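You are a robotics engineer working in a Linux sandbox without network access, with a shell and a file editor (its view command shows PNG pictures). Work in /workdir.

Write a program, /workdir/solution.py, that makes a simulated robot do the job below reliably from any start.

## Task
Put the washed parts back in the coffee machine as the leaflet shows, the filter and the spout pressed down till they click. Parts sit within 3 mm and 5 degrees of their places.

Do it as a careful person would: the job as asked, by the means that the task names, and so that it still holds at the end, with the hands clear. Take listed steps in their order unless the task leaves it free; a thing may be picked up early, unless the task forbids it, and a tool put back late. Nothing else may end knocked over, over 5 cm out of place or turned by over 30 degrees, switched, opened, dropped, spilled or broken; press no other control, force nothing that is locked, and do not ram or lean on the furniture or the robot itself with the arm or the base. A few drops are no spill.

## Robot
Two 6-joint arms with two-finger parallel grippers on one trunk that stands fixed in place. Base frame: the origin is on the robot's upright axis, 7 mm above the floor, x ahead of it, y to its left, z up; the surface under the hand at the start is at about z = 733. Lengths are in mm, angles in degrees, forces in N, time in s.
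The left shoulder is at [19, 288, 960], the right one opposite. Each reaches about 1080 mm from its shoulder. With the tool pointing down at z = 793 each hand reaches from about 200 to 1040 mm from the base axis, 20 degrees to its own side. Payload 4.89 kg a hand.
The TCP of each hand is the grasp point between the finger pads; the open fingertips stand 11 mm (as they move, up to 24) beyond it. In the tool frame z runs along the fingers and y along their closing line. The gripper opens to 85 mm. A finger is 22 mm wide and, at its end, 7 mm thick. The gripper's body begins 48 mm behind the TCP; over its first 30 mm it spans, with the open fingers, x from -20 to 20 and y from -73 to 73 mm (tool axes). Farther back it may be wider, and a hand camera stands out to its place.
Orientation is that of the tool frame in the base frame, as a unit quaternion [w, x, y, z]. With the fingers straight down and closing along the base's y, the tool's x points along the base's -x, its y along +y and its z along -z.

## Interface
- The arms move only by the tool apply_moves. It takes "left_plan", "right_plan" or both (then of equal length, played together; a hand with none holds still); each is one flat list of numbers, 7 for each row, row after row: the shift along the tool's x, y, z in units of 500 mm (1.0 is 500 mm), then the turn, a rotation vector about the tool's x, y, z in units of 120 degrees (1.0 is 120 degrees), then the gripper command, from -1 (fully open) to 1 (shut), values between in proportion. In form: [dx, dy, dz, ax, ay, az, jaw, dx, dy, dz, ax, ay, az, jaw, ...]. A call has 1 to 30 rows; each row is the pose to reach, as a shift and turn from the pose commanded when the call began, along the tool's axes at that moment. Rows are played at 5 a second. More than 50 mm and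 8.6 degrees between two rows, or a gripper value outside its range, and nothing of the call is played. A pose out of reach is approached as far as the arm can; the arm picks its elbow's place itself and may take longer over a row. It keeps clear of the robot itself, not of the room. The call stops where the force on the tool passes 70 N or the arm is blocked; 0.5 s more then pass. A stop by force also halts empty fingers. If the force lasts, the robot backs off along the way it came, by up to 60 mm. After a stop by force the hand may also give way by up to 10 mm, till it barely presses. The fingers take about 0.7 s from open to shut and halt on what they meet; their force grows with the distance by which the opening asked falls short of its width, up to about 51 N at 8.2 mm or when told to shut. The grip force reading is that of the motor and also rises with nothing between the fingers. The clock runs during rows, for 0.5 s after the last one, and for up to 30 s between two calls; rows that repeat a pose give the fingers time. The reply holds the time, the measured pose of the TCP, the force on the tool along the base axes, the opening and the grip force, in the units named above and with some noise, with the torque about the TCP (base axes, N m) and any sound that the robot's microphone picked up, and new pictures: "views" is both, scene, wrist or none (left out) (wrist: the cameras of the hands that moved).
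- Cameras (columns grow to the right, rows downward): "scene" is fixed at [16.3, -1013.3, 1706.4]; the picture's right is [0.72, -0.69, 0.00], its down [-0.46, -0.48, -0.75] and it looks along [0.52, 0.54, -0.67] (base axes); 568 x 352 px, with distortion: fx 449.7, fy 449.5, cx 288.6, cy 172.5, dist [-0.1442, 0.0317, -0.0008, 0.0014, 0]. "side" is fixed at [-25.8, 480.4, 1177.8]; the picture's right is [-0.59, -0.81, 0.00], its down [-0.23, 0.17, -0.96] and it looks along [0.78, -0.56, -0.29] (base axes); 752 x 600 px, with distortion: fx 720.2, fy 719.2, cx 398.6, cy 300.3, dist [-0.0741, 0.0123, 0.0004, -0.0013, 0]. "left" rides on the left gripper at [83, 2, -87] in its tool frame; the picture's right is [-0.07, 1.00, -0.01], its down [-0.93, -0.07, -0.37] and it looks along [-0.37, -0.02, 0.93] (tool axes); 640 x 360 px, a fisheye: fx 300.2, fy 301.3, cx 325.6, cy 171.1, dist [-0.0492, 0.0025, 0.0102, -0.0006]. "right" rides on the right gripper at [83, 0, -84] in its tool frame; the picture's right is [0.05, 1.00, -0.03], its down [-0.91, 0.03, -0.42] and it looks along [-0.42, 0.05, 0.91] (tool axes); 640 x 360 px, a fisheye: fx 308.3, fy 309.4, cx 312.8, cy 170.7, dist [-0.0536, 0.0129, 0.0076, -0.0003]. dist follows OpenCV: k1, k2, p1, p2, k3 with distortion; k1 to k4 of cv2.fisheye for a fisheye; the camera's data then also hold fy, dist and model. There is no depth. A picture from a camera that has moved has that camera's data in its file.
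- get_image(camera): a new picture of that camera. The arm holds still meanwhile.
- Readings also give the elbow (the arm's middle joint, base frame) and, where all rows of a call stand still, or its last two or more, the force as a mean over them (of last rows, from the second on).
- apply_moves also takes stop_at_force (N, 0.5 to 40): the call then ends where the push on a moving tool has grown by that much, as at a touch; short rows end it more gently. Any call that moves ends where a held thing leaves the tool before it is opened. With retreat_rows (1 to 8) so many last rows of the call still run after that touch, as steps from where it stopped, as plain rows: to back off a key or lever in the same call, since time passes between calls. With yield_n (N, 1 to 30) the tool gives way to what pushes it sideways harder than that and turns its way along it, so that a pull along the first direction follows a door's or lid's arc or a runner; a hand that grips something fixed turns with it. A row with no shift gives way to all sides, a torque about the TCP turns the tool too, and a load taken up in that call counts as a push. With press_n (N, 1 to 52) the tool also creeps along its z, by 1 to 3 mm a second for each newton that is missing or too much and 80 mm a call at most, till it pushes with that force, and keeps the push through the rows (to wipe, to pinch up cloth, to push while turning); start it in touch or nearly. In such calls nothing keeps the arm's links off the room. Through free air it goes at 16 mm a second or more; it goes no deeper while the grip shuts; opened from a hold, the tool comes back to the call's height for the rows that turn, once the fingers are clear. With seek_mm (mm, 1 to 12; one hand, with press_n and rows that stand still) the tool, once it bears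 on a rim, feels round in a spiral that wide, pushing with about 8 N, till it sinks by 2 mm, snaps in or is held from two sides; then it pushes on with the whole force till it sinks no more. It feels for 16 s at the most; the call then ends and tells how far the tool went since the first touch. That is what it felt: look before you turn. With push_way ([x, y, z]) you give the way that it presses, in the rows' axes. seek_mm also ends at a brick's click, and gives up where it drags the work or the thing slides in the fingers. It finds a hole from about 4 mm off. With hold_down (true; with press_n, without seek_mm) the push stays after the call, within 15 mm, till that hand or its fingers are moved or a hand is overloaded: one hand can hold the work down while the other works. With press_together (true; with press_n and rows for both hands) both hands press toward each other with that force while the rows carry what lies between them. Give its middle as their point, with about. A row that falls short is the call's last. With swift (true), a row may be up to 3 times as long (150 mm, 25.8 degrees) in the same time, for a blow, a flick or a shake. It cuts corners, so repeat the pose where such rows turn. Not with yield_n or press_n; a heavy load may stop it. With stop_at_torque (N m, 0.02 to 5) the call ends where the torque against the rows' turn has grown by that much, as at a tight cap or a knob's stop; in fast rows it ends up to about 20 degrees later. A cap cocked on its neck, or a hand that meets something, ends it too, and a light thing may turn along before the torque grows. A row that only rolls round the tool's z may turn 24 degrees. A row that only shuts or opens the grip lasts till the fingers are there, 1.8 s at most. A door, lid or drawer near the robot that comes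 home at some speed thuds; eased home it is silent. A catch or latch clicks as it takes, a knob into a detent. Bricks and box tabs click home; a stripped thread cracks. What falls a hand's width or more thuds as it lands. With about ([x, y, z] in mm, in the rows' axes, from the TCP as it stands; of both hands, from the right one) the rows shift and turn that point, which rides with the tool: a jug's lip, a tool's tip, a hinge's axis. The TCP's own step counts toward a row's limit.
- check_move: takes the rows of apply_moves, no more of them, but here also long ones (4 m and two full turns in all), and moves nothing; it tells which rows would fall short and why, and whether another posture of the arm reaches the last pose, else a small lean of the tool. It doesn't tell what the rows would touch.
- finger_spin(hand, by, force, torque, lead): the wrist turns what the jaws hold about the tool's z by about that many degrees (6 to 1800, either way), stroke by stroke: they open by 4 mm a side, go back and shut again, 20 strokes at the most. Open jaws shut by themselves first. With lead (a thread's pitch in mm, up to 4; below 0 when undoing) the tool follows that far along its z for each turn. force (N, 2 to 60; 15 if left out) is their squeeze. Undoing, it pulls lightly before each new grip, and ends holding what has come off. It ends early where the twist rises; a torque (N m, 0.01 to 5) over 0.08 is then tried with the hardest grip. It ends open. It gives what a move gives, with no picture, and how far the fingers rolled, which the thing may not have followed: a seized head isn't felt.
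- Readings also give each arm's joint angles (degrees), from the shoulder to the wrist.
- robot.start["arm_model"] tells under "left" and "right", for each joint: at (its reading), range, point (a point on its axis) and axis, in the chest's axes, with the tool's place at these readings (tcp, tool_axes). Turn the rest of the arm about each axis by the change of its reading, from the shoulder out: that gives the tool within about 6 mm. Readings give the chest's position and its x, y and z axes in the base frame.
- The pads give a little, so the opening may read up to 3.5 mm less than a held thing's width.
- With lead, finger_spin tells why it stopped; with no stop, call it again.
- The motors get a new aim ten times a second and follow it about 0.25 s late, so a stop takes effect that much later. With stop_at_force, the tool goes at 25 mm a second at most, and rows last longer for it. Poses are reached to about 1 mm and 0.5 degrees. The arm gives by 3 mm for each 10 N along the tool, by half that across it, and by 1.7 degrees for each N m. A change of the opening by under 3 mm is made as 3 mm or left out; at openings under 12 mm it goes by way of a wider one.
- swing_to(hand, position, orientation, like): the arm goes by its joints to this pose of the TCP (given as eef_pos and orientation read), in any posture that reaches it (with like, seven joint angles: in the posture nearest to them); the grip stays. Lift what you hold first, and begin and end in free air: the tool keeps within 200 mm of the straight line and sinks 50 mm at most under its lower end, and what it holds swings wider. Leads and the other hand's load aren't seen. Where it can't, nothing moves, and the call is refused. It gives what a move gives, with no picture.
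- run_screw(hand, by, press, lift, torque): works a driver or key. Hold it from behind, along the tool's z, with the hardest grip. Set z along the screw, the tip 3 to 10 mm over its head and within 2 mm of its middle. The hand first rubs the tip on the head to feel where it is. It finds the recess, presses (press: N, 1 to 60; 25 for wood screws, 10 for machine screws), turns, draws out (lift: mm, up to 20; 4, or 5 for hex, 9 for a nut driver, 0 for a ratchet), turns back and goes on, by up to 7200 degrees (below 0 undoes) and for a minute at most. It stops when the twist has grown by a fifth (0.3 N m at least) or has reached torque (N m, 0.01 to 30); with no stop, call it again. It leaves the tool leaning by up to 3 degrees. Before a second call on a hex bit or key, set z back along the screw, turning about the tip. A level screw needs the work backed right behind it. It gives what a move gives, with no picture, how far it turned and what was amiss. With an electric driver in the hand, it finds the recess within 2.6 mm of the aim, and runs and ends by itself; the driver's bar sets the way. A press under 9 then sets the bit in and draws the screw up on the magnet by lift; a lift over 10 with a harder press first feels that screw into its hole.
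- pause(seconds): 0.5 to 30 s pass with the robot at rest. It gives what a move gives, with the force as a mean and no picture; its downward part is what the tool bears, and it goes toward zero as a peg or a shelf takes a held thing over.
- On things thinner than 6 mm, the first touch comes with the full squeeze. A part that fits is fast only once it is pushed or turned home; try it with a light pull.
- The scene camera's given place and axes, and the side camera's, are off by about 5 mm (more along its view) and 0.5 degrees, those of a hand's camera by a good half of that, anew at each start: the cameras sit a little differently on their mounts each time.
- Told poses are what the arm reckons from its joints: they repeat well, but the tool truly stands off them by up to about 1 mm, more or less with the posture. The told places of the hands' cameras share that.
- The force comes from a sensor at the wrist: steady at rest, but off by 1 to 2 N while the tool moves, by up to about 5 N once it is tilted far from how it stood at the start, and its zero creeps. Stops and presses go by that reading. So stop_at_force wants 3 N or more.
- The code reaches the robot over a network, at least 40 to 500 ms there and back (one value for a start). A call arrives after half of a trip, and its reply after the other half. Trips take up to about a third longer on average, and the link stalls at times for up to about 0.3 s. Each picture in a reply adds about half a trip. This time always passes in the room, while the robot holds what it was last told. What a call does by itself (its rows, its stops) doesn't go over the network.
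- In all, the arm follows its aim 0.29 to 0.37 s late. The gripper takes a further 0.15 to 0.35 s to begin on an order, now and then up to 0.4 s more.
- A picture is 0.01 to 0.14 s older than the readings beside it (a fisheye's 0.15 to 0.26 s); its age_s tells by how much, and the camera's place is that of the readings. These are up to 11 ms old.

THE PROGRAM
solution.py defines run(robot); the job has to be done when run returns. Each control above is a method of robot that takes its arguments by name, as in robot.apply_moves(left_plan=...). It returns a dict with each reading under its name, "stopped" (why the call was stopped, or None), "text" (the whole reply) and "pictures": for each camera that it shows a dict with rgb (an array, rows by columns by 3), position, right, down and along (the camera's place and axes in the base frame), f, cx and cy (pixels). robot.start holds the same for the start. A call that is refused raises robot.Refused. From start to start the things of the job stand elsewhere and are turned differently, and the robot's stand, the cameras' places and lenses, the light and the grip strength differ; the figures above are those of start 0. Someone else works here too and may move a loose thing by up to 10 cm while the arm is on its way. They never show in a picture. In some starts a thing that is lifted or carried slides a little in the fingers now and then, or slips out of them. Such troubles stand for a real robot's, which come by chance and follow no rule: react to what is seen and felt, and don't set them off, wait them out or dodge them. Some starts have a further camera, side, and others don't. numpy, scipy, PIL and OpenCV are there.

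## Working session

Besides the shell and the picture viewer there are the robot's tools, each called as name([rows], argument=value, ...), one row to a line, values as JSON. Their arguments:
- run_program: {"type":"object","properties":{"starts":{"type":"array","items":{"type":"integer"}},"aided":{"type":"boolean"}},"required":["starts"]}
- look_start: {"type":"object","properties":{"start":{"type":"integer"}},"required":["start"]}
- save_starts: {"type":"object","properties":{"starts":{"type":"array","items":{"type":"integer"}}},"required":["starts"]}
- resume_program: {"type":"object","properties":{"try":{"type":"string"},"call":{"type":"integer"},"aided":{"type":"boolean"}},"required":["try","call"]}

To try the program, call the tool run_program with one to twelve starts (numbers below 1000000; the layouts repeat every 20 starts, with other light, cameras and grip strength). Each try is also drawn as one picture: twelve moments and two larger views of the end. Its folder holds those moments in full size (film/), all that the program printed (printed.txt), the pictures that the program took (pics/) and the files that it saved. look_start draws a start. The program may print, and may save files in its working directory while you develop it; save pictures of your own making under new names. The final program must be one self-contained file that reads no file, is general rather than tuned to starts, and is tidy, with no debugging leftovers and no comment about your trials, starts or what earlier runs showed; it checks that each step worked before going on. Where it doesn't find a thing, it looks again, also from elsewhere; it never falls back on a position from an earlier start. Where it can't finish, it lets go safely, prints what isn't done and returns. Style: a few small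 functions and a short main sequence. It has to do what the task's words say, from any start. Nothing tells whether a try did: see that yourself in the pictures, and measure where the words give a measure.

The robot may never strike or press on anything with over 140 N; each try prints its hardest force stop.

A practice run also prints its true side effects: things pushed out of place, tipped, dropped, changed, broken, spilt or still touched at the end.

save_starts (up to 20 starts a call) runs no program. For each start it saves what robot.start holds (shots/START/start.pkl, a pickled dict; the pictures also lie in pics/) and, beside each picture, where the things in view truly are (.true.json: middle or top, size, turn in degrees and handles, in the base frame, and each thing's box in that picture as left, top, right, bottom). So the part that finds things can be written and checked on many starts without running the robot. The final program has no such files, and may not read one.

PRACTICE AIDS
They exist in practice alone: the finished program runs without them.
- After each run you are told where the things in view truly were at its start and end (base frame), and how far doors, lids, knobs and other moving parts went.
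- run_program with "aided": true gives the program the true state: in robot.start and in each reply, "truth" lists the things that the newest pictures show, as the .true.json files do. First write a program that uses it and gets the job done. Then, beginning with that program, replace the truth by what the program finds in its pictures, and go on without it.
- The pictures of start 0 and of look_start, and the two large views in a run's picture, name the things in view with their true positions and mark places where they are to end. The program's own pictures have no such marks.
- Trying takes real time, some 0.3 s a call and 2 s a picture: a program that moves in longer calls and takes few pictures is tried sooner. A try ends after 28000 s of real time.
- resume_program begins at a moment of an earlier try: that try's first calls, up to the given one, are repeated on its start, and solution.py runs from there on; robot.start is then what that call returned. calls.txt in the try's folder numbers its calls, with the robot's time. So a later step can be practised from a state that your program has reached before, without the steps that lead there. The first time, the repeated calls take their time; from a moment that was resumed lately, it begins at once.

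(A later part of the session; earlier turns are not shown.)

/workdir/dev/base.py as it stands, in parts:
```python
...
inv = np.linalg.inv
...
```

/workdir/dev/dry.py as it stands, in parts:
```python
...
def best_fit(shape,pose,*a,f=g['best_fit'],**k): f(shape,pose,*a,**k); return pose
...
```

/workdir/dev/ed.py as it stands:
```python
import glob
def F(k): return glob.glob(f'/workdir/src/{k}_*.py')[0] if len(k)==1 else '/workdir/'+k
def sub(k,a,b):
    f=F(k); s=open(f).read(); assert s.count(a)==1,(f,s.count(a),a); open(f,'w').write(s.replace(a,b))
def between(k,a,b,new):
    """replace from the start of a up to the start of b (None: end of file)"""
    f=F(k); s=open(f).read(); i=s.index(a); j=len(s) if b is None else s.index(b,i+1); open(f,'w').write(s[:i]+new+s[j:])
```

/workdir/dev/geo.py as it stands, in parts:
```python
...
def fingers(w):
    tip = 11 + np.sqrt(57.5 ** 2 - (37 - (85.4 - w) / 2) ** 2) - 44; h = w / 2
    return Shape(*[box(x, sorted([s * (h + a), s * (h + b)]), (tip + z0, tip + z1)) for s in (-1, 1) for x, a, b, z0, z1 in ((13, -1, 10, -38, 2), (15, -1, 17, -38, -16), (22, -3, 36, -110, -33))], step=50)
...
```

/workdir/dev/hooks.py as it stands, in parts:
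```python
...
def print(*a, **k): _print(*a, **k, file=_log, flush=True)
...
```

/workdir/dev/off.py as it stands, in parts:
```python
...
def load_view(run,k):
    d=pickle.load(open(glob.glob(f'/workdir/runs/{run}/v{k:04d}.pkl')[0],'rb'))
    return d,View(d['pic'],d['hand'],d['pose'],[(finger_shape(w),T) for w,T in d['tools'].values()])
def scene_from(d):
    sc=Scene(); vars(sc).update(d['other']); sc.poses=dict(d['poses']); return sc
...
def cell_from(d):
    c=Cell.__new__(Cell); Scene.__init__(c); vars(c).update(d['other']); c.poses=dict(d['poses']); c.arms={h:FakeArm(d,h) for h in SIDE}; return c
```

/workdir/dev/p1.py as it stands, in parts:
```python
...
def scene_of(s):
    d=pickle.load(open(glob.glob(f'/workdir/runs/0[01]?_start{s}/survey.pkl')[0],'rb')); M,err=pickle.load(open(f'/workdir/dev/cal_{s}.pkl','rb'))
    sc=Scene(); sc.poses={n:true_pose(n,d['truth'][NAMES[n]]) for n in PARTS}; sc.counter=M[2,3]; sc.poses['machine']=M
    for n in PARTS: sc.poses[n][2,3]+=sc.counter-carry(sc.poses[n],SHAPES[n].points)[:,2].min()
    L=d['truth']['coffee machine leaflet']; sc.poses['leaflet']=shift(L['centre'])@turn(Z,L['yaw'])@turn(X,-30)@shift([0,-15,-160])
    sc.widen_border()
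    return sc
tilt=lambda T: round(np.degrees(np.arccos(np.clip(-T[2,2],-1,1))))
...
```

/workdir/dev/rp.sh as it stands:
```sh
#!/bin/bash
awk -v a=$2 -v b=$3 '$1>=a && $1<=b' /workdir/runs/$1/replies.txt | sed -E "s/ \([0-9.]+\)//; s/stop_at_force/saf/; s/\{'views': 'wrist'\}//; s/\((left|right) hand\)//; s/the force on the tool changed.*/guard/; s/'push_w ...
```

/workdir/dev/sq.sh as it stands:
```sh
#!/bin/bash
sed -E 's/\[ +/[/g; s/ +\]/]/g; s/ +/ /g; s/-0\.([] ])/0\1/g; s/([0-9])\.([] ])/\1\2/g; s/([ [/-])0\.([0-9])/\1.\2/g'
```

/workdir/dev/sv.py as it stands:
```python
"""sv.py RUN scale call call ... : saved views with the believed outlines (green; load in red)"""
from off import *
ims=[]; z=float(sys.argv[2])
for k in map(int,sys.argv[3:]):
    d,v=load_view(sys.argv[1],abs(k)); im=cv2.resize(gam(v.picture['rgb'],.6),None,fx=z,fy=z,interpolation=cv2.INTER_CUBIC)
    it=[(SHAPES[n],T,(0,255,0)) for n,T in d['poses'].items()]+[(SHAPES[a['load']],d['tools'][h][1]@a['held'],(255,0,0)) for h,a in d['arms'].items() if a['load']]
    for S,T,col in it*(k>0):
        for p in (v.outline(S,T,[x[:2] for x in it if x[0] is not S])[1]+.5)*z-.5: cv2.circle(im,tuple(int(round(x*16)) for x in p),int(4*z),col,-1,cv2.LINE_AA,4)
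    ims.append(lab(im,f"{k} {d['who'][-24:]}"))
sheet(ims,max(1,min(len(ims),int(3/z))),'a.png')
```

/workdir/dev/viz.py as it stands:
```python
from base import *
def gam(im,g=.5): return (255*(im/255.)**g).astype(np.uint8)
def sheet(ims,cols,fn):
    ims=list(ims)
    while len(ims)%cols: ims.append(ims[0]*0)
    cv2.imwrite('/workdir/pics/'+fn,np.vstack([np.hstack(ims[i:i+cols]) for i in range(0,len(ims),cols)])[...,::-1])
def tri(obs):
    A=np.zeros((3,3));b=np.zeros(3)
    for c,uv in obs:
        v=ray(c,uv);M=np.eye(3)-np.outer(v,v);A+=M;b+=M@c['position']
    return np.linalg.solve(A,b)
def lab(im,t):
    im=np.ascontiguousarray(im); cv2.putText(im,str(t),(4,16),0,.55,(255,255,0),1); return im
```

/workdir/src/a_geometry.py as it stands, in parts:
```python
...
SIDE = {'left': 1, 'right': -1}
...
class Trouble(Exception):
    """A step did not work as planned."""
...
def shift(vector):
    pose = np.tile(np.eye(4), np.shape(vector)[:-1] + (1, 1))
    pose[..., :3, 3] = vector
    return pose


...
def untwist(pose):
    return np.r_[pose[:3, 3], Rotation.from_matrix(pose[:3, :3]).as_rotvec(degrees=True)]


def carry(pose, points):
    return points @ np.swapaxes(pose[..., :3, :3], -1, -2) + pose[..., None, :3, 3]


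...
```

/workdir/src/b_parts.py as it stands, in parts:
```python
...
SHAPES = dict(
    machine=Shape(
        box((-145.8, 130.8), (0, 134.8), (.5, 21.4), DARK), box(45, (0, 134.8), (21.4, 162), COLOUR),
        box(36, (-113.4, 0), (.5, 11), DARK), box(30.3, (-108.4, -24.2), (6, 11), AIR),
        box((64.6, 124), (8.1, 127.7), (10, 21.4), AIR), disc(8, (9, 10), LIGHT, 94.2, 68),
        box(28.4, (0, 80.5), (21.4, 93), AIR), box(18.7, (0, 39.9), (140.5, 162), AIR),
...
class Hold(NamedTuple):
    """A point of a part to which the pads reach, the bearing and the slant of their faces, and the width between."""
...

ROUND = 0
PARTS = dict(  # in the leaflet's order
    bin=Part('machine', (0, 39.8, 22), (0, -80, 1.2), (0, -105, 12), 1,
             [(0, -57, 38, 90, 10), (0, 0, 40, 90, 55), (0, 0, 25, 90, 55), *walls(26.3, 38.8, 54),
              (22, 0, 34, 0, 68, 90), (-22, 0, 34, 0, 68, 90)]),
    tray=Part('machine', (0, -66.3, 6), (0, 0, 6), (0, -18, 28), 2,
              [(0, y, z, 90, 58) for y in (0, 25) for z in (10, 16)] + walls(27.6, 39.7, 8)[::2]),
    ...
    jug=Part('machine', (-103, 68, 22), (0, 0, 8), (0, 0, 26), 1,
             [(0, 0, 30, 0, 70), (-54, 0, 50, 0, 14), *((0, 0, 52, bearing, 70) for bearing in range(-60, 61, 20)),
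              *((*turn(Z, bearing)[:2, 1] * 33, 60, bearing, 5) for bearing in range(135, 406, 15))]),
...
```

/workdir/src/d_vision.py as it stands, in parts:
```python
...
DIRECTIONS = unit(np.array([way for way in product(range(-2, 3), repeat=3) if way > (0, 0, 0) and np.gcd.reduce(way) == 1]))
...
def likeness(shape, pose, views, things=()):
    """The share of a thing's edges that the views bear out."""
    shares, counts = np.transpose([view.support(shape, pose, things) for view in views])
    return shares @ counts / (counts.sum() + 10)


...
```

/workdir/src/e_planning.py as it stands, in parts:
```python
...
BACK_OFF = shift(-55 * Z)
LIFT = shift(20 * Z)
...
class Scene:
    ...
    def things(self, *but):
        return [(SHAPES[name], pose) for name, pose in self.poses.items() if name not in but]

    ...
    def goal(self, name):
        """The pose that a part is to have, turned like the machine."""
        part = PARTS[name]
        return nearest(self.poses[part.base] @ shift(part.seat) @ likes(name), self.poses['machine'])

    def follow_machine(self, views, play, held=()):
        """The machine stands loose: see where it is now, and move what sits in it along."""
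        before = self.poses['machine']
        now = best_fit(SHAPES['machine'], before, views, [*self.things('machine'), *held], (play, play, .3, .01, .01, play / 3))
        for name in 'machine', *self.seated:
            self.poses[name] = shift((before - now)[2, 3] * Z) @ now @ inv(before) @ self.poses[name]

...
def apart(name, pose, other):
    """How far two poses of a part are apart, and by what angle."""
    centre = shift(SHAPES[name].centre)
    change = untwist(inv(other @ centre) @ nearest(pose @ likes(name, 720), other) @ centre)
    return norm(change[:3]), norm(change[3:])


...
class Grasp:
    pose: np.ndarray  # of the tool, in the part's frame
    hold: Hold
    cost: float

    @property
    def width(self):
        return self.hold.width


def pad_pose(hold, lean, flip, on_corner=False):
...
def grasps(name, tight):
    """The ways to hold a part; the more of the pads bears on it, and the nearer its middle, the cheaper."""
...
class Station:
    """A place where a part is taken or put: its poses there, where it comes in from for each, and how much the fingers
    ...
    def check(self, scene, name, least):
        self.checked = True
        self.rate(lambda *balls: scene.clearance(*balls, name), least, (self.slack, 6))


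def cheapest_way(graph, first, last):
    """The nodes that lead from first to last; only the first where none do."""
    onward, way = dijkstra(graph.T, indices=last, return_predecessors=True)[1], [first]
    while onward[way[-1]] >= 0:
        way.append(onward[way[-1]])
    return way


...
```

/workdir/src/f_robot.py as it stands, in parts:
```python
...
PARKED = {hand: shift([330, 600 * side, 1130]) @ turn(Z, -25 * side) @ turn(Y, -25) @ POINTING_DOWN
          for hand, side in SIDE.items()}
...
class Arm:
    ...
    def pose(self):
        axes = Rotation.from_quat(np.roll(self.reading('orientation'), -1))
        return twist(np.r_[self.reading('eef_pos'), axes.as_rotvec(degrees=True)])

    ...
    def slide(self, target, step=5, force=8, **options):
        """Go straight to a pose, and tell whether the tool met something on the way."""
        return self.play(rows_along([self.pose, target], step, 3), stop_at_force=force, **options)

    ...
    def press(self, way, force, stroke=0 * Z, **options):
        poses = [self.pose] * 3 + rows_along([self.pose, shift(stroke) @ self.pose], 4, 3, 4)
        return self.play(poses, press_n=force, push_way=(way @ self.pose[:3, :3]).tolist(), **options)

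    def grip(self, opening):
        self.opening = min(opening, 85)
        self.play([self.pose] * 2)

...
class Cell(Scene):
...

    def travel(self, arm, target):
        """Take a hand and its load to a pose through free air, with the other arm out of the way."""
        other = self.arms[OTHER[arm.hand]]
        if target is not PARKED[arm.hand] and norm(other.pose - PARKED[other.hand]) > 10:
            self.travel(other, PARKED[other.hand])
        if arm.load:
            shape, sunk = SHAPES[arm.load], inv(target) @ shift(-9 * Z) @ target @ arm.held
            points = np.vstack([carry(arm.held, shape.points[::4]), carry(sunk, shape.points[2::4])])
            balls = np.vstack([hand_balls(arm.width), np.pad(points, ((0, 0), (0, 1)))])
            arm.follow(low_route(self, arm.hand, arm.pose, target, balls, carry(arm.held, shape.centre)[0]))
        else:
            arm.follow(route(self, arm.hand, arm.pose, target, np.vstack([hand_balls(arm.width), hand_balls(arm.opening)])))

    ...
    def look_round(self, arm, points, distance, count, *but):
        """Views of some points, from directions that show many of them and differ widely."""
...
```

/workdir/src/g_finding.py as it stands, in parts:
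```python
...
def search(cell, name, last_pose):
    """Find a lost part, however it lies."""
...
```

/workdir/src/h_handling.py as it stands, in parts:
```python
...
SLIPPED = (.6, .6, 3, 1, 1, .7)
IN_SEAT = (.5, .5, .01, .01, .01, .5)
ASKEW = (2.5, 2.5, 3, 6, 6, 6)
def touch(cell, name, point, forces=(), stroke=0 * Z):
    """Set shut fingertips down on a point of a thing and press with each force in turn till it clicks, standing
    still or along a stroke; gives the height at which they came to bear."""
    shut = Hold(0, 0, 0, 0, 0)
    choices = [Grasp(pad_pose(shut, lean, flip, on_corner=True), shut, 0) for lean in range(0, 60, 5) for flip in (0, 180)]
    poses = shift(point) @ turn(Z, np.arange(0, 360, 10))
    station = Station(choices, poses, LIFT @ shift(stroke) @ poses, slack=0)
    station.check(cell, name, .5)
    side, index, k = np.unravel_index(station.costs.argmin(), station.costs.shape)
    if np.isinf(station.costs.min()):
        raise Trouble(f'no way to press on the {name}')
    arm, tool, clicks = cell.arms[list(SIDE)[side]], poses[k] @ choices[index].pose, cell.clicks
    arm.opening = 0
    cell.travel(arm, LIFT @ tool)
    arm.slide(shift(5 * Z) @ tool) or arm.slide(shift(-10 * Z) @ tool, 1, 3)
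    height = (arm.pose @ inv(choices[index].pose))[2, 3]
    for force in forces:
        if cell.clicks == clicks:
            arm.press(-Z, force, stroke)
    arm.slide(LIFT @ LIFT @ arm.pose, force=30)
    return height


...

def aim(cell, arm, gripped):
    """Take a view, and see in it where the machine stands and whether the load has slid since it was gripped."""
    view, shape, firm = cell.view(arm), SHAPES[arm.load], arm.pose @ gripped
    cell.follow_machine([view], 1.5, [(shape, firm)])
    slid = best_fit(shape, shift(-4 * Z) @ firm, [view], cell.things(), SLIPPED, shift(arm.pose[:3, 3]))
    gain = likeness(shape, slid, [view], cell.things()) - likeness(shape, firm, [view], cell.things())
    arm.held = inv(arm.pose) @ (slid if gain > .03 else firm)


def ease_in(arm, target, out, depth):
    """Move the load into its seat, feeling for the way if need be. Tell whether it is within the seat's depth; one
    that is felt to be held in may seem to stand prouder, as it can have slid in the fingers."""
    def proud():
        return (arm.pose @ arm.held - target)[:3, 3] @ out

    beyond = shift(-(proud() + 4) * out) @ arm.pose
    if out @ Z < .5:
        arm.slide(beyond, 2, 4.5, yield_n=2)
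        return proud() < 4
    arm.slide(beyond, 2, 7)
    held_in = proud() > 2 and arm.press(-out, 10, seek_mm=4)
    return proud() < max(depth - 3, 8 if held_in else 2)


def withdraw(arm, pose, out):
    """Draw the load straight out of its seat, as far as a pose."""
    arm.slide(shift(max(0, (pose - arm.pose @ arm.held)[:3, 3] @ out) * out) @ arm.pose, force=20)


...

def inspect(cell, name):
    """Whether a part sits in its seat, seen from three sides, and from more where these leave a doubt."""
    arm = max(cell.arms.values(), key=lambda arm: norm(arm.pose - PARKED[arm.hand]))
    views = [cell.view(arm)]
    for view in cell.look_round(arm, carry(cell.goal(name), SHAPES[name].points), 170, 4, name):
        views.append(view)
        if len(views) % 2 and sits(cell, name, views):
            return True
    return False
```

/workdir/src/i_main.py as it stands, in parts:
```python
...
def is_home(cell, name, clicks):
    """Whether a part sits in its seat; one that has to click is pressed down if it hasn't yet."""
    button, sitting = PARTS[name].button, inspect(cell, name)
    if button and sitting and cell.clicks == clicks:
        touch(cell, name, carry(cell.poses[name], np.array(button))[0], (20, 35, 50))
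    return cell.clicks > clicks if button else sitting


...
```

```bash
cd /workdir; dev/rp.sh 030_start2009 242 253 190 | grep -v follow; echo; dev/rp.sh 030_start2001 291 294 120; echo;  dev/rp.sh 030_start2005 382 386 200; cd dev; cat > q11.py <<'EOF'
from off import *
# in-hand pose by a wide fit at every aim view
for d in sorted(glob.glob('/workdir/runs/0[23][90]_*'))[int(sys.argv[1])::2]:
    for f in sorted(glob.glob(d+'/v*.pkl')):
        D,v=load_view(d.split('/')[-1],int(f[-8:-4]))
        if not D['who'].endswith('aim'): continue
        c=cell_from(D); a=c.arms[D['hand']]; S=SHAPES[a.load]; firm=a.pose@a.held; th=c.things(); F=shift(a.pose[:3,3])
        slid=best_fit(S,shift(-4*Z)@firm,[v],th,SLIPPED,F); wide=best_fit(S,shift(-3*Z)@firm,[v],th,(1.5,.3,3,1.5,5,3),a.pose)
        L=[likeness(S,P,[v],th) for P in (firm,slid,wide)]
        print(a.load,d[-4:],f[-7:-4],'w%d'%a.width,'%.2f %.2f %.2f'%tuple(L),'%.1f'%(slid-firm)[2,3],' '.join('%.1f'%x for x in untwist(inv(a.pose)@wide@inv(a.held))))
EOF
export OMP_NUM_THREADS=1; (python3 q11.py 0 > /tmp/a1.txt & python3 q11.py 1 > /tmp/a2.txt; wait); sort /tmp/a1.txt /tmp/a2.txt > /tmp/b.txt; wc -l /tmp/b.txt; awk '$6>$5+.03||$7>$5+.05' /tmp/b.txt
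```

```text
242 813.6 _v/view/picture  [729.6 -305.2 855.4] F [0.3 -0.2 1.5] w 29.2 elbow 89.2
243 815.3 move/pick/slide saf: 8 [729.6 -305.2 855.4] F [0.1 -0.1 1.2] w 29.2 elbow 89.2
244 817.4 move/pick/grip  [729.6 -305.2 855.4] F [0.2 -0.3 1.5] w 12.9 elbow 89.2
245 819.7 seat/bring/slide saf: 20 [729.7 -305.0 875.7] F [0.0 -0.2 0.5] w 12.9 elbow 88.1
248 830.4 _v/view/picture  [880.5 -228.5 1005.9] F [0.5 -0.1 1.1] w 13.3 elbow 31.6
249 836.0 move/seat/slide saf: 5 [881.5 -227.9 901.8] F [-0.5 -0.2 2.4] w 13.3 elbow 45.1 stopped in row 24 : guard
250 837.6 ease_in/ease_in/slide saf: 7 [881.5 -227.8 901.8] F [-0.1 -0.1 2.1] w 13.3 elbow 45.1 stopped in row 4 : guard
251 855.1 ease_in/ease_in/press press_n: 10  seek_mm: 4 [881.7 -227.7 900.3] F [-0.9 0.4 7.6] w 13.3 elbow 45.0 the right tool went since the first touch: [0.1 0.4 -1.6]
252 860.6 seat/withdraw/slide saf: 20 [882.4 -227.9 1000.1] F [0.1 -0.4 0.4] w 13.3 elbow 31.8
253 862.4 move/seat/slide saf: 8 [880.7 -228.0 1009.8] F [0.0 -0.6 0.2] w 13.3 elbow 31.9

291 998.9 move/seat/slide saf: 5 [925.8 -38.7 888.2] F [1.0 -0.1 -0.1] w 22.0 elbow 32.8
292 1002.4 ease_in/ease_in/slide saf: 7 [926.2 -39.4 871.5] F [1.4 -0.2 1.2] w 22.0 elbow 34.2 stopped in row 13 : guard
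293 1004.5 seat/release/grip  [926.2 -39.4 871.5] F [1.2 -0.2 0.3] w 29.6 elbow 34.1
294 1008.2 seat/release/slide saf: 20 [916.8 -56.0 923.2] F [0.7 -0.1 0.0] w 29.6 elbow 36.5

382 1304.6 move/seat/slide saf: 5 [956.9 -24.0 888.8] F [0.5 0.4 -1.5] w 21.4 elbow 21.2
383 1307.8 ease_in/ease_in/slide saf: 7 [957.4 -24.3 875.2] F [0.4 0.8 -0.5] w 21.4 elbow 23.5 stopped in row 12 : guard
384 1325.3 ease_in/ease_in/press press_n: 10  seek_mm: 4 [958.2 -27.1 871.7] F [1.8 6.7 5.9] w 21.4 elbow 24.0 the right tool went since the first touch: [0.6 -2.9 -3.3]
385 1328.0 seat/release/grip  [958.1 -27.0 871.7] F [0.9 1.5 -0.9] w 28.4 elbow 24.0
386 1331.8 seat/release/slide saf: 20 [940.5 -36.9 918.3] F [1.4 0.8 -1.7] w 28.4 elbow 29.7
161 /tmp/b.txt
bin 2000 050 w10 0.28 0.32 0.31 -1.7 0.3 0.0 1.7 -0.1 -0.3 -0.1
bin 2005 135 w10 0.33 0.42 0.37 -1.2 0.4 -0.0 2.1 0.1 -1.0 0.0
bin 2006 065 w10 0.24 0.23 0.30 -1.2 0.3 0.0 2.0 -0.4 -1.3 -0.7
bin 2007 048 w10 0.26 0.34 0.31 -2.0 0.2 0.1 2.7 -0.4 -2.1 -0.5
bin 2009 063 w10 0.17 0.33 0.35 -5.6 0.7 -0.0 3.8 0.1 1.3 0.0
bin 2009 069 w10 0.32 0.36 0.37 -0.8 0.5 0.0 2.5 -0.2 -1.5 0.1
bin 2009 074 w10 0.32 0.37 0.42 -1.2 0.6 -0.0 2.4 0.1 -1.1 0.1
bin 2009 143 w10 0.29 0.39 0.38 -1.9 0.3 0.0 2.5 -0.3 -0.6 -0.3
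filter 2009 248 w13 0.14 0.24 0.19 -4.3 -0.5 0.1 2.1 -1.0 -3.4 -0.2
filter 2009 254 w13 0.25 0.31 0.32 -3.8 -0.1 0.2 2.7 -2.3 0.1 0.0
filter 2009 260 w13 0.35 0.39 0.41 -4.1 0.0 0.1 3.2 -0.7 0.2 -0.0
frother_lid 2000 254 w22 0.65 0.63 0.73 -1.7 -0.6 0.0 1.7 -0.3 -1.1 -0.2
frother_lid 2001 290 w22 0.47 0.58 0.55 -2.9 -1.0 0.0 2.2 -0.2 0.3 -0.1
frother_lid 2002 303 w22 0.35 0.55 0.59 -2.1 0.5 0.0 1.8 -0.1 -1.4 0.1
frother_lid 2003 358 w22 0.61 0.68 0.69 -2.0 0.1 0.0 1.9 0.0 -0.8 -0.0
frother_lid 2004 246 w22 0.45 0.50 0.58 -0.2 -0.6 0.0 0.8 -0.4 -1.1 -0.0
frother_lid 2007 253 w22 0.48 0.46 0.55 -0.7 -0.1 0.1 1.0 -0.6 -1.4 0.2
frother_lid 2008 303 w22 0.49 0.55 0.60 -0.6 -0.5 -0.0 1.2 0.3 -0.9 -0.0
frother_lid 2009 422 w22 0.55 0.55 0.64 -0.5 -0.2 0.0 1.2 -0.2 -1.5 0.0
grid 2000 103 w58 0.53 0.41 0.59 -6.3 -1.2 0.0 -0.6 -0.1 1.8 -0.2
grid 2002 098 w58 0.34 0.53 0.54 -5.8 0.3 0.0 4.7 -0.1 3.6 -0.2
grid 2003 096 w58 0.54 0.58 0.55 -0.5 -0.2 0.0 0.7 -0.1 0.1 -0.4
grid 2004 097 w58 0.54 0.65 0.65 -1.5 -0.8 0.0 1.2 -0.1 2.1 0.3
grid 2007 095 w58 0.55 0.53 0.61 -0.6 -1.0 0.0 0.6 -0.0 1.0 0.0
holder 2001 311 w6 0.25 0.56 0.63 -5.6 1.5 -0.1 4.4 0.4 1.8 -0.9
holder 2003 471 w6 0.51 0.77 0.77 -5.0 0.2 0.0 4.2 -0.3 0.4 0.0
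holder 2007 277 w22 0.67 0.74 0.74 -1.7 0.6 0.0 1.3 -0.2 -0.4 0.4
holder 2012 320 w6 0.19 0.56 0.61 -4.6 2.4 -0.0 4.0 0.2 -0.2 -0.3
jug 2002 259 w70 0.62 0.75 0.85 -2.4 0.1 -0.0 1.5 0.2 0.0 0.1
jug 2004 202 w70 0.43 0.74 0.57 -0.4 0.3 0.0 1.9 -0.0 2.0 1.0
jug 2005 307 w5 0.50 0.52 0.74 -4.1 -0.6 0.1 2.9 0.0 0.9 -2.6
jug 2005 334 w5 0.60 0.68 0.75 -3.7 -0.9 0.0 2.6 -0.1 0.0 -1.2
jug 2006 215 w70 0.41 0.66 0.65 -0.2 0.1 0.0 1.6 0.1 2.2 0.8
jug 2011 205 w70 0.20 0.24 0.74 -3.7 0.8 -0.0 2.1 -0.1 -1.3 -1.5
jug 2012 251 w5 0.51 0.53 0.64 -3.2 -0.8 0.0 1.6 -0.2 -1.5 -1.3
jug 2014 291 w5 0.67 0.68 0.80 -2.7 -1.0 0.1 1.3 -0.5 3.0 -1.3
spout 2000 326 w36 0.64 0.66 0.71 -3.1 -0.5 0.0 3.1 -0.2 -0.3 0.4
spout 2001 343 w36 0.59 0.63 0.63 -1.0 -0.0 0.0 1.3 -0.2 -1.3 -0.1
spout 2002 359 w36 0.65 0.65 0.73 -2.5 -0.1 0.0 1.5 0.0 -2.3 0.9
spout 2003 499 w36 0.76 0.82 0.78 -1.4 -0.5 0.0 1.7 -0.1 -1.4 -0.5
spout 2004 295 w36 0.64 0.69 0.67 -1.0 -0.6 0.0 1.7 -0.2 -1.4 0.2
spout 2009 489 w36 0.72 0.81 0.81 -2.1 -0.3 -0.0 1.9 -0.0 -0.5 -0.1
spout 2012 347 w36 0.61 0.71 0.74 -2.5 -0.6 -0.0 2.1 0.1 0.2 -0.3
tank 2001 152 w3 0.35 0.50 0.52 -4.6 -0.3 -0.0 3.3 0.4 -0.1 -1.0
tank 2002 122 w3 0.34 0.54 0.48 -4.7 0.7 0.0 3.0 0.0 1.4 -0.0
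tank 2003 116 w3 0.43 0.64 0.64 -3.8 -0.0 -0.0 3.3 0.1 0.1 0.0
tank 2014 120 w3 0.50 0.62 0.59 -4.3 0.0 -0.0 3.6 -0.0 -0.0 0.3
tank_lid 2000 185 w58 0.56 0.68 0.63 -2.9 -0.3 0.1 2.8 -0.5 -2.8 -0.6
tank_lid 2001 225 w58 0.66 0.77 0.76 -4.2 -1.6 0.0 2.1 -0.2 -1.1 0.1
tank_lid 2006 193 w58 0.70 0.76 0.71 -0.3 -0.4 -0.0 1.6 -0.1 -1.8 -0.4
tank_lid 2007 187 w58 0.59 0.70 0.74 -0.4 0.1 -0.0 1.5 0.2 -1.4 -0.7
tank_lid 2008 231 w58 0.67 0.72 0.54 -0.6 -0.3 -0.0 1.9 0.1 -1.8 0.5
tank_lid 2011 184 w58 0.68 0.79 0.79 -3.8 -1.1 0.2 3.0 -1.6 0.5 -0.3
tank_lid 2014 182 w58 0.72 0.76 0.57 0.0 -0.2 0.0 1.0 0.0 -1.5 -0.1
tray 2001 106 w58 0.48 0.52 0.47 -0.3 -0.8 0.0 1.2 -0.2 -1.3 0.3
tray 2003 073 w58 0.52 0.74 0.67 -6.0 0.5 0.0 5.2 -0.2 0.5 -0.2
tray 2004 076 w58 0.52 0.60 0.62 -1.5 -0.7 0.1 1.4 -0.4 -0.7 0.1
tray 2007 072 w58 0.56 0.65 0.64 -1.7 -0.9 0.0 1.9 -0.1 -1.2 -0.0
tray 2011 071 w58 0.46 0.46 0.52 -0.6 -0.7 -0.0 0.8 0.0 -0.8 0.0
```

```bash
cd /workdir; awk '/^#.* filter/{p=1} /^#.* tank_lid/{p=0} p' runs/030_start2009/log.txt | dev/sq.sh | cut -c1-90; dev/rp.sh 030_start2009 255 270 150 | grep "guard\|press";  dev/rp.sh 030_start2009 322 345 150 | grep "guard\|press\|grip"; cd dev; python3 sv.py 030_start2009 1 242 248
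```

```text
#222 t750 filter right w13 tilt 10>80 [730 -305 747]
#237 t799 filter right w13 tilt 0>0 seat
 #248 slid -4.3 M [.1 -.1] FAIL SEEK [-.7 -.2 26.6]
 #254 slid .0 M [0 .1] FAIL SEEK [-.9 .9 28.2]
 #260 slid -4.1 M [0 .1] FAIL SEEK [-.6 -.1 22.3]
 !#265 the filter does not go in @install/move/seat
 rec #316 [169 -81 45] C 12.0
 search #274 filter [730 -301.7 801.5] up [0 0 1] 
#316 t1101 filter right w13 tilt 0>0 seat
 #327 slid .0 M [.1 -.1] in [.8 -.1 1.5]
 sits [1 .2] .62 
 [#342 heard: snap]
255 869.7 move/seat/slide saf: 5 [881.4 -227.8 900.2] F [-0.4 -0.4 2.5] w 13.3 elbow 45.4 stopped in row 24 : guard
256 871.3 ease_in/ease_in/slide saf: 7 [881.3 -227.7 900.2] F [-0.5 -0.4 2.9] w 13.3 elbow 45.5 stopped in row 4 : guard
257 888.8 ease_in/ease_in/press press_n: 10  seek_mm: 4 [880.7 -228.2 897.6] F [-0.6 1.2 8.8] w 12.9 elbow 46.4 the right tool went since the first to
261 903.5 move/seat/slide saf: 5 [880.9 -227.6 897.6] F [-0.1 -0.2 1.6] w 12.9 elbow 46.3 stopped in row 25 : guard
262 905.1 ease_in/ease_in/slide saf: 7 [880.8 -227.5 897.6] F [-0.3 -0.4 2.2] w 12.9 elbow 46.3 stopped in row 5 : guard
263 922.7 ease_in/ease_in/press press_n: 10  seek_mm: 4 [881.2 -227.6 895.8] F [-1.1 -0.2 10.3] w 12.9 elbow 46.3 the right tool went since the first 
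269 945.1 move/set_down/slide saf: 3 [729.5 -304.6 872.1] F [-0.3 -0.8 2.1] w 12.9 elbow 88.6 stopped in row 11 : guard
323 1124.5 move/pick/grip  [730.2 -301.6 864.5] F [0.1 0.0 0.9] w 12.9 elbow 88.4
329 1147.7 ease_in/ease_in/slide saf: 7 [881.6 -228.3 879.9] F [0.3 0.2 1.9] w 12.9 elbow 46.0 stopped in row 15 : guard
330 1149.9 seat/release/grip  [881.5 -228.2 879.9] F [-0.1 -0.1 1.2] w 20.4 elbow 46.0
340 1183.3 is_home/touch/slide saf: 3 [881.9 -228.2 894.7] F [-0.1 -0.1 1.5] w 0.0 elbow 45.1 stopped in row 8 : guard
341 1185.4 is_home/touch/press press_n: 20  [881.8 -228.1 894.3] F [-0.3 0.0 19.7] w 0.0 elbow 45.7
342 1187.6 is_home/touch/press press_n: 35  [882.1 -228.1 893.3] F [-3.0 -0.8 35.0] w 0.0 elbow 46.0 heard: snap
```

View /workdir/pics/a.png

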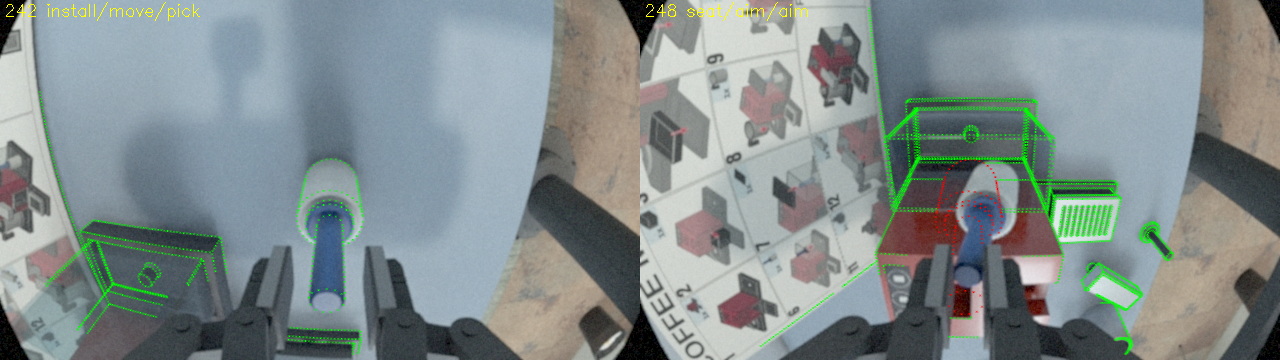

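```bash
cd /workdir; cat > dev/sk.py <<'EOF'
"""sk.py RUNGLOB : every seek: part, depth, proud at first stop, way gone, seconds"""
import sys,glob,re
depth=dict(tray=6,grid=6,tank=12,filter=12,tank_lid=6,jug=8,whisk=12,frother_lid=6,holder=30,spout=20); out=[]
for d in sorted(glob.glob('/workdir/runs/'+sys.argv[1])):
    R={int(l.split()[0]):l for l in open(d+'/replies.txt')}
    for l in open(d+'/log.txt'):
        if l.startswith('#'): n,w=l.split()[2],l.split()[4]
        m=re.match(r' #(\d+) slid (\S+) .*(in|FAIL) SEEK \[(.*)\]',l)
        if m:
            k=next(k for k in range(int(m[1]),9999) if 'seek_mm' in R[k]); z=lambda k:float(re.search(r'\} \[(.*?)\] F',R[k])[1].split(',')[2]); t=lambda k:float(R[k].split()[1]); e=list(map(float,m[4].split()))
            g=eval(re.search(r'first touch: (\[.*?\])',R[k])[1])
            out.append(f'{n} {w} {d[-4:]} slid {m[2]} proud {e[2]+z(k-1)-z(k):.1f}>{e[2]:.1f} side {(g[0]**2+g[1]**2)**.5:.1f} {t(k)-t(k-1):.0f}s '+'sank'*('it sank' in R[k])+'held'*('two sides' in R[k])+' FAIL'*(m[3]=='FAIL')+' '+(R[k].split('hand): ')[-1][:30] if 'hand): ' in R[k] and 'it sank' not in R[k] else ''))
print(*sorted(out),sep='\n')
EOF
python3 dev/sk.py '0[23][90]_*'; dev/rp.sh 030_start2005 308 311 170; dev/rp.sh 030_start2014 292 295 170; cat > dev/q12.py <<'EOF'
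from off import *
# jug yaw seen in later inspections
for r,lo in (('2005',334),('2014',291)):
    d='030_start'+r; cur=None; groups=[]
    for f in sorted(glob.glob(f'/workdir/runs/{d}/v*.pkl')):
        if int(f[-8:-4])<lo: continue
        D,v=load_view(d,int(f[-8:-4]))
        if D['who'].endswith('inspect'): cur=[(D,v,f)]; groups.append(cur)
        elif D['who'].startswith('inspect') and cur: cur.append((D,v,f))
    o=[]
    for g in groups:
        sc=scene_from(g[-1][0]); V=[x[1] for x in g]; sc.follow_machine(V,4); P=best_fit(SHAPES['jug'],sc.goal('jug'),V,sc.things('jug'),ASKEW); o.append(f"{g[0][2][-7:-4]}:{untwist(inv(sc.goal('jug'))@P)[5]:.1f}")
    print(r,*o)
EOF
cd dev; OMP_NUM_THREADS=1 python3 q12.py
```

```text
filter w13 2009 slid -4.1 proud 24.1>22.3 side 0.5 18s  FAIL 
filter w13 2009 slid -4.3 proud 28.1>26.6 side 0.4 18s  FAIL 
filter w13 2009 slid 0.0 proud 30.8>28.2 side 0.6 18s  FAIL 
frother_lid w22 2005 slid 0.0 proud 3.1>-0.4 side 3.0 18s  
grid w58 2000 slid 0.0 proud 6.3>0.1 side 4.6 7s sankheld 
grid w58 2001 slid 0.0 proud 3.5>-0.1 side 2.9 7s sankheld 
grid w58 2007 slid 0.0 proud 2.5>0.7 side 1.9 18s  
grid w58 2008 slid 0.0 proud 2.5>-0.4 side 2.9 17s  
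holder w6 2001 slid -5.6 proud 2.0>1.5 side 1.2 18s  
holder w6 2005 slid -0.0 proud 14.1>13.9 side 2.6 9s sankheld 
jug w5 2005 slid 0.0 proud 3.2>0.6 side 3.3 18s  
jug w5 2014 slid 0.0 proud 7.0>1.4 side 5.5 13s sankheld 
spout w36 2002 slid 0.0 proud 26.2>3.9 side 1.9 5s sankheld 
spout w36 2005 slid 0.0 proud 5.3>4.2 side 1.3 18s  
tank w3 2001 slid -4.6 proud 2.0>2.0 side 0.4 18s  
tray w58 2001 slid -0.3 proud 2.3>-1.5 side 5.4 18s  
whisk w12 2006 slid 0.0 proud 14.1>-0.3 side 0.4 4s sankheld 
308 1049.9 move/seat/slide saf: 5 [940.6 2.4 865.0] F [0.8 0.7 -1.9] w 5.3 elbow 24.8
309 1053.2 ease_in/ease_in/slide saf: 7 [940.0 2.7 849.8] F [-1.3 0.6 -1.4] w 5.3 elbow 25.4 stopped in row 12 : guard
310 1070.7 ease_in/ease_in/press press_n: 10  seek_mm: 4 [938.5 0.1 847.2] F [-2.9 6.6 4.3] w 5.0 elbow 29.0 the right tool went since the first touch: [-1.6 -2.9 -2.9]
311 1073.8 seat/release/grip  [938.3 0.2 847.1] F [0.0 1.0 -1.2] w 11.9 elbow 29.0
292 940.4 move/seat/slide saf: 5 [967.6 -39.2 857.2] F [-0.9 -0.4 -2.0] w 4.8 elbow 18.5
293 943.1 ease_in/ease_in/slide saf: 7 [967.2 -39.4 844.5] F [-1.5 -0.6 0.4] w 4.8 elbow 20.1 stopped in row 11 : guard
294 956.4 ease_in/ease_in/press press_n: 10  seek_mm: 4 [962.0 -38.8 838.9] F [-0.3 -1.0 0.4] w 4.8 elbow 20.3 the right tool went since the first touch: [-5.5 0.3 -5.6] 
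295 958.3 seat/release/grip  [962.1 -38.9 838.9] F [0.1 -0.2 0.0] w 12.0 elbow 20.2
2005 339:0.9 362:0.9 387:6.5 410:7.0 443:6.5 456:5.6 462:0.1 467:7.1 473:5.7
2014 297:4.3 317:4.5 338:4.5 359:6.0 388:4.3 402:4.0 407:4.0 412:4.0 418:5.2
```

```bash
cd /workdir; cd dev; cat > /tmp/e.py <<'EOF'
from ed import *
sub('h','IN_SEAT = ','SWUNG = (1.5, .3, 3, 1.5, 5, 4)\nIN_SEAT = ')
sub('e','''def cheapest_way(''','''def best_reach(scene, name, station):
    """The hand, the grasp and the pose with which it is easiest to work at a station."""
    station.check(scene, name, .5)
    if np.isinf(station.costs.min()):
        raise Trouble(f'no way to reach the {name}')
    side, index, k = np.unravel_index(station.costs.argmin(), station.costs.shape)
    return list(SIDE)[side], station.choices[index], station.poses[k]


def cheapest_way(''')
between('h','    station = Station(choices, poses, LIFT @ shift(stroke)','    arm.opening = 0','''    hand, tips, pose = best_reach(cell, name, Station(choices, poses, LIFT @ shift(stroke) @ poses, slack=0))
    arm, tool, clicks = cell.arms[hand], pose @ tips.pose, cell.clicks
''')
sub('h','inv(choices[index].pose)','inv(tips.pose)')
between('h','def aim(','def withdraw(','''def aim(cell, arm, gripped):
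    """Take a view, and see in it where the machine stands and whether the load has shifted since it was gripped."""
    views, shape, firm = [cell.view(arm)], SHAPES[arm.load], arm.pose @ gripped
    cell.follow_machine(views, 1.5, [(shape, firm)])
    slid = best_fit(shape, shift(-4 * Z) @ firm, views, cell.things(), SLIPPED, shift(arm.pose[:3, 3]))
    swung = best_fit(shape, shift(-2 * Z) @ firm, views, cell.things(), SWUNG, arm.pose)
    merits = [(likeness(shape, pose, views, cell.things()) - doubt, pose) for pose, doubt in ((firm, 0), (slid, .03), (swung, .12))]
    arm.held = inv(arm.pose) @ max(merits, key=itemgetter(0))[1]


def ease_in(arm, target, out, depth):
    """Move the load into its seat, feeling for the way if need be. Tell whether it is within the seat's depth; one
    that is felt to be held in may seem to stand prouder, as it can have slid in the fingers."""
    def proud():
        return (arm.pose @ arm.held - target)[:3, 3] @ out

    beyond = shift(-(proud() + 4) * out) @ arm.pose
    if out @ Z < .5:
        arm.slide(beyond, 2, 4.5, yield_n=2)
        return proud() < 4
    if arm.slide(beyond, 2, 7) and not PARTS[arm.load].button:
        arm.press(-out, 10)
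    held_in = proud() > min(depth - 2, 6) and arm.press(-out, 10, seek_mm=4)
    return proud() < max(depth - 2, 8 * held_in)


''')
sub('h','''def inspect(cell, name):
    """Whether a part sits in its seat, seen from three sides, and from more where these leave a doubt."""
    arm = max(cell.arms.values(), key=lambda arm: norm(arm.pose - PARKED[arm.hand]))
    views = [cell.view(arm)]
    for view in cell.look_round(arm, ''','''def inspect(cell, name):
    """Whether a part sits in its seat, seen from three sides, and from more where these leave a doubt."""
    views = [cell.view(cell.busy_arm)]
    for view in cell.look_round(cell.busy_arm, ''')
sub('f','''    def travel(self''','''    @property
    def busy_arm(self):
        return max(self.arms.values(), key=lambda arm: norm(arm.pose - PARKED[arm.hand]))

    def travel(self''')
s=open(F('h')).read(); open(F('h'),'w').write(s+'''def pinch_handle(cell):
    """Shut the fingers where the jug's handle belongs, which turns the jug right."""
    seat, choices = cell.goal('jug')[None], [grasp for grasp in grasps('jug', True) if grasp.hold == JUG_HANDLE]
    hand, grasp, pose = best_reach(cell, 'jug', Station(choices, seat, seat, slack=30))
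    arm, tool = cell.arms[hand], pose @ grasp.pose
    arm.opening = grasp.width + 30
    cell.travel(arm, tool @ BACK_OFF)
    if not arm.slide(tool, force=5):
        arm.grip(grasp.width + 1)
        arm.grip(grasp.width + 20)
    arm.slide(tool @ BACK_OFF, force=20)


def square_jug(cell):
    """The jug turns freely in its ring: see that its handle still points the right way."""
    for _ in range(3):
        with suppress(Trouble):
            handle = carry(cell.goal('jug'), JUG_HANDLE[:3] + 15 * DIRECTIONS)
            views = list(cell.look_round(cell.busy_arm, handle, 180, 2, 'jug'))
            cell.follow_machine(views, 2)
            seen = best_fit(SHAPES['jug'], cell.goal('jug'), views, cell.things('jug'), IN_RING, cell.goal('jug'))
            if apart('jug', seen, cell.goal('jug'))[1] < 2.5:
                return
            pinch_handle(cell)
    print('The jug may not be turned quite right.')


''')
sub('h','ASKEW = ','IN_RING = (.5, .5, .3, .01, .01, 6)\nASKEW = ')
sub('b','ROUND = 0\n','ROUND = 0\nJUG_HANDLE = Hold(-54, 0, 50, 0, 14)\n')
sub('b','(-54, 0, 50, 0, 14), *','JUG_HANDLE, *')
sub('i','''    return cell.clicks > clicks if''','''    if sitting and 'jug' in (name, PARTS[name].base):
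        square_jug(cell)
    return cell.clicks > clicks if''')
EOF
PYTHONPATH=. python3 /tmp/e.py; cat > q13.py <<'EOF'
from p1 import *
import off
for H in (Hold(-54,0,50,0,14),Hold(-58,0,62,0,14)):
  PARTS['jug'].holds=[H]; grasps.cache_clear(); o=[]
  for s in range(20):
    sc=scene_of(s)
    for n in list(PARTS)[:9]: sc.poses[n]=sc.goal(n)
    g=sc.goal('jug')[None]
    try: h,G,P=best_reach(sc,'jug',Station(grasps('jug',True),g,g,30)); o.append(f'{s}:{h[0]}{tilt(P@G.pose)}')
    except Trouble: o.append(f'{s}:NO')
  print(len(grasps('jug',True)),*o)
EOF
OMP_NUM_THREADS=1 python3 q13.py
```

```text
98 0:l23 1:NO 2:l10 3:r2 4:l10 5:NO 6:r5 7:l10 8:l10 9:l15 10:l10 11:l10 12:NO 13:l10 14:NO 15:l10 16:NO 17:l10 18:NO 19:NO
116 0:l20 1:r30 2:l3 3:r5 4:l3 5:r32 6:r3 7:l3 8:l3 9:l15 10:l3 11:l3 12:NO 13:l3 14:NO 15:r2 16:NO 17:l3 18:r28 19:NO
```

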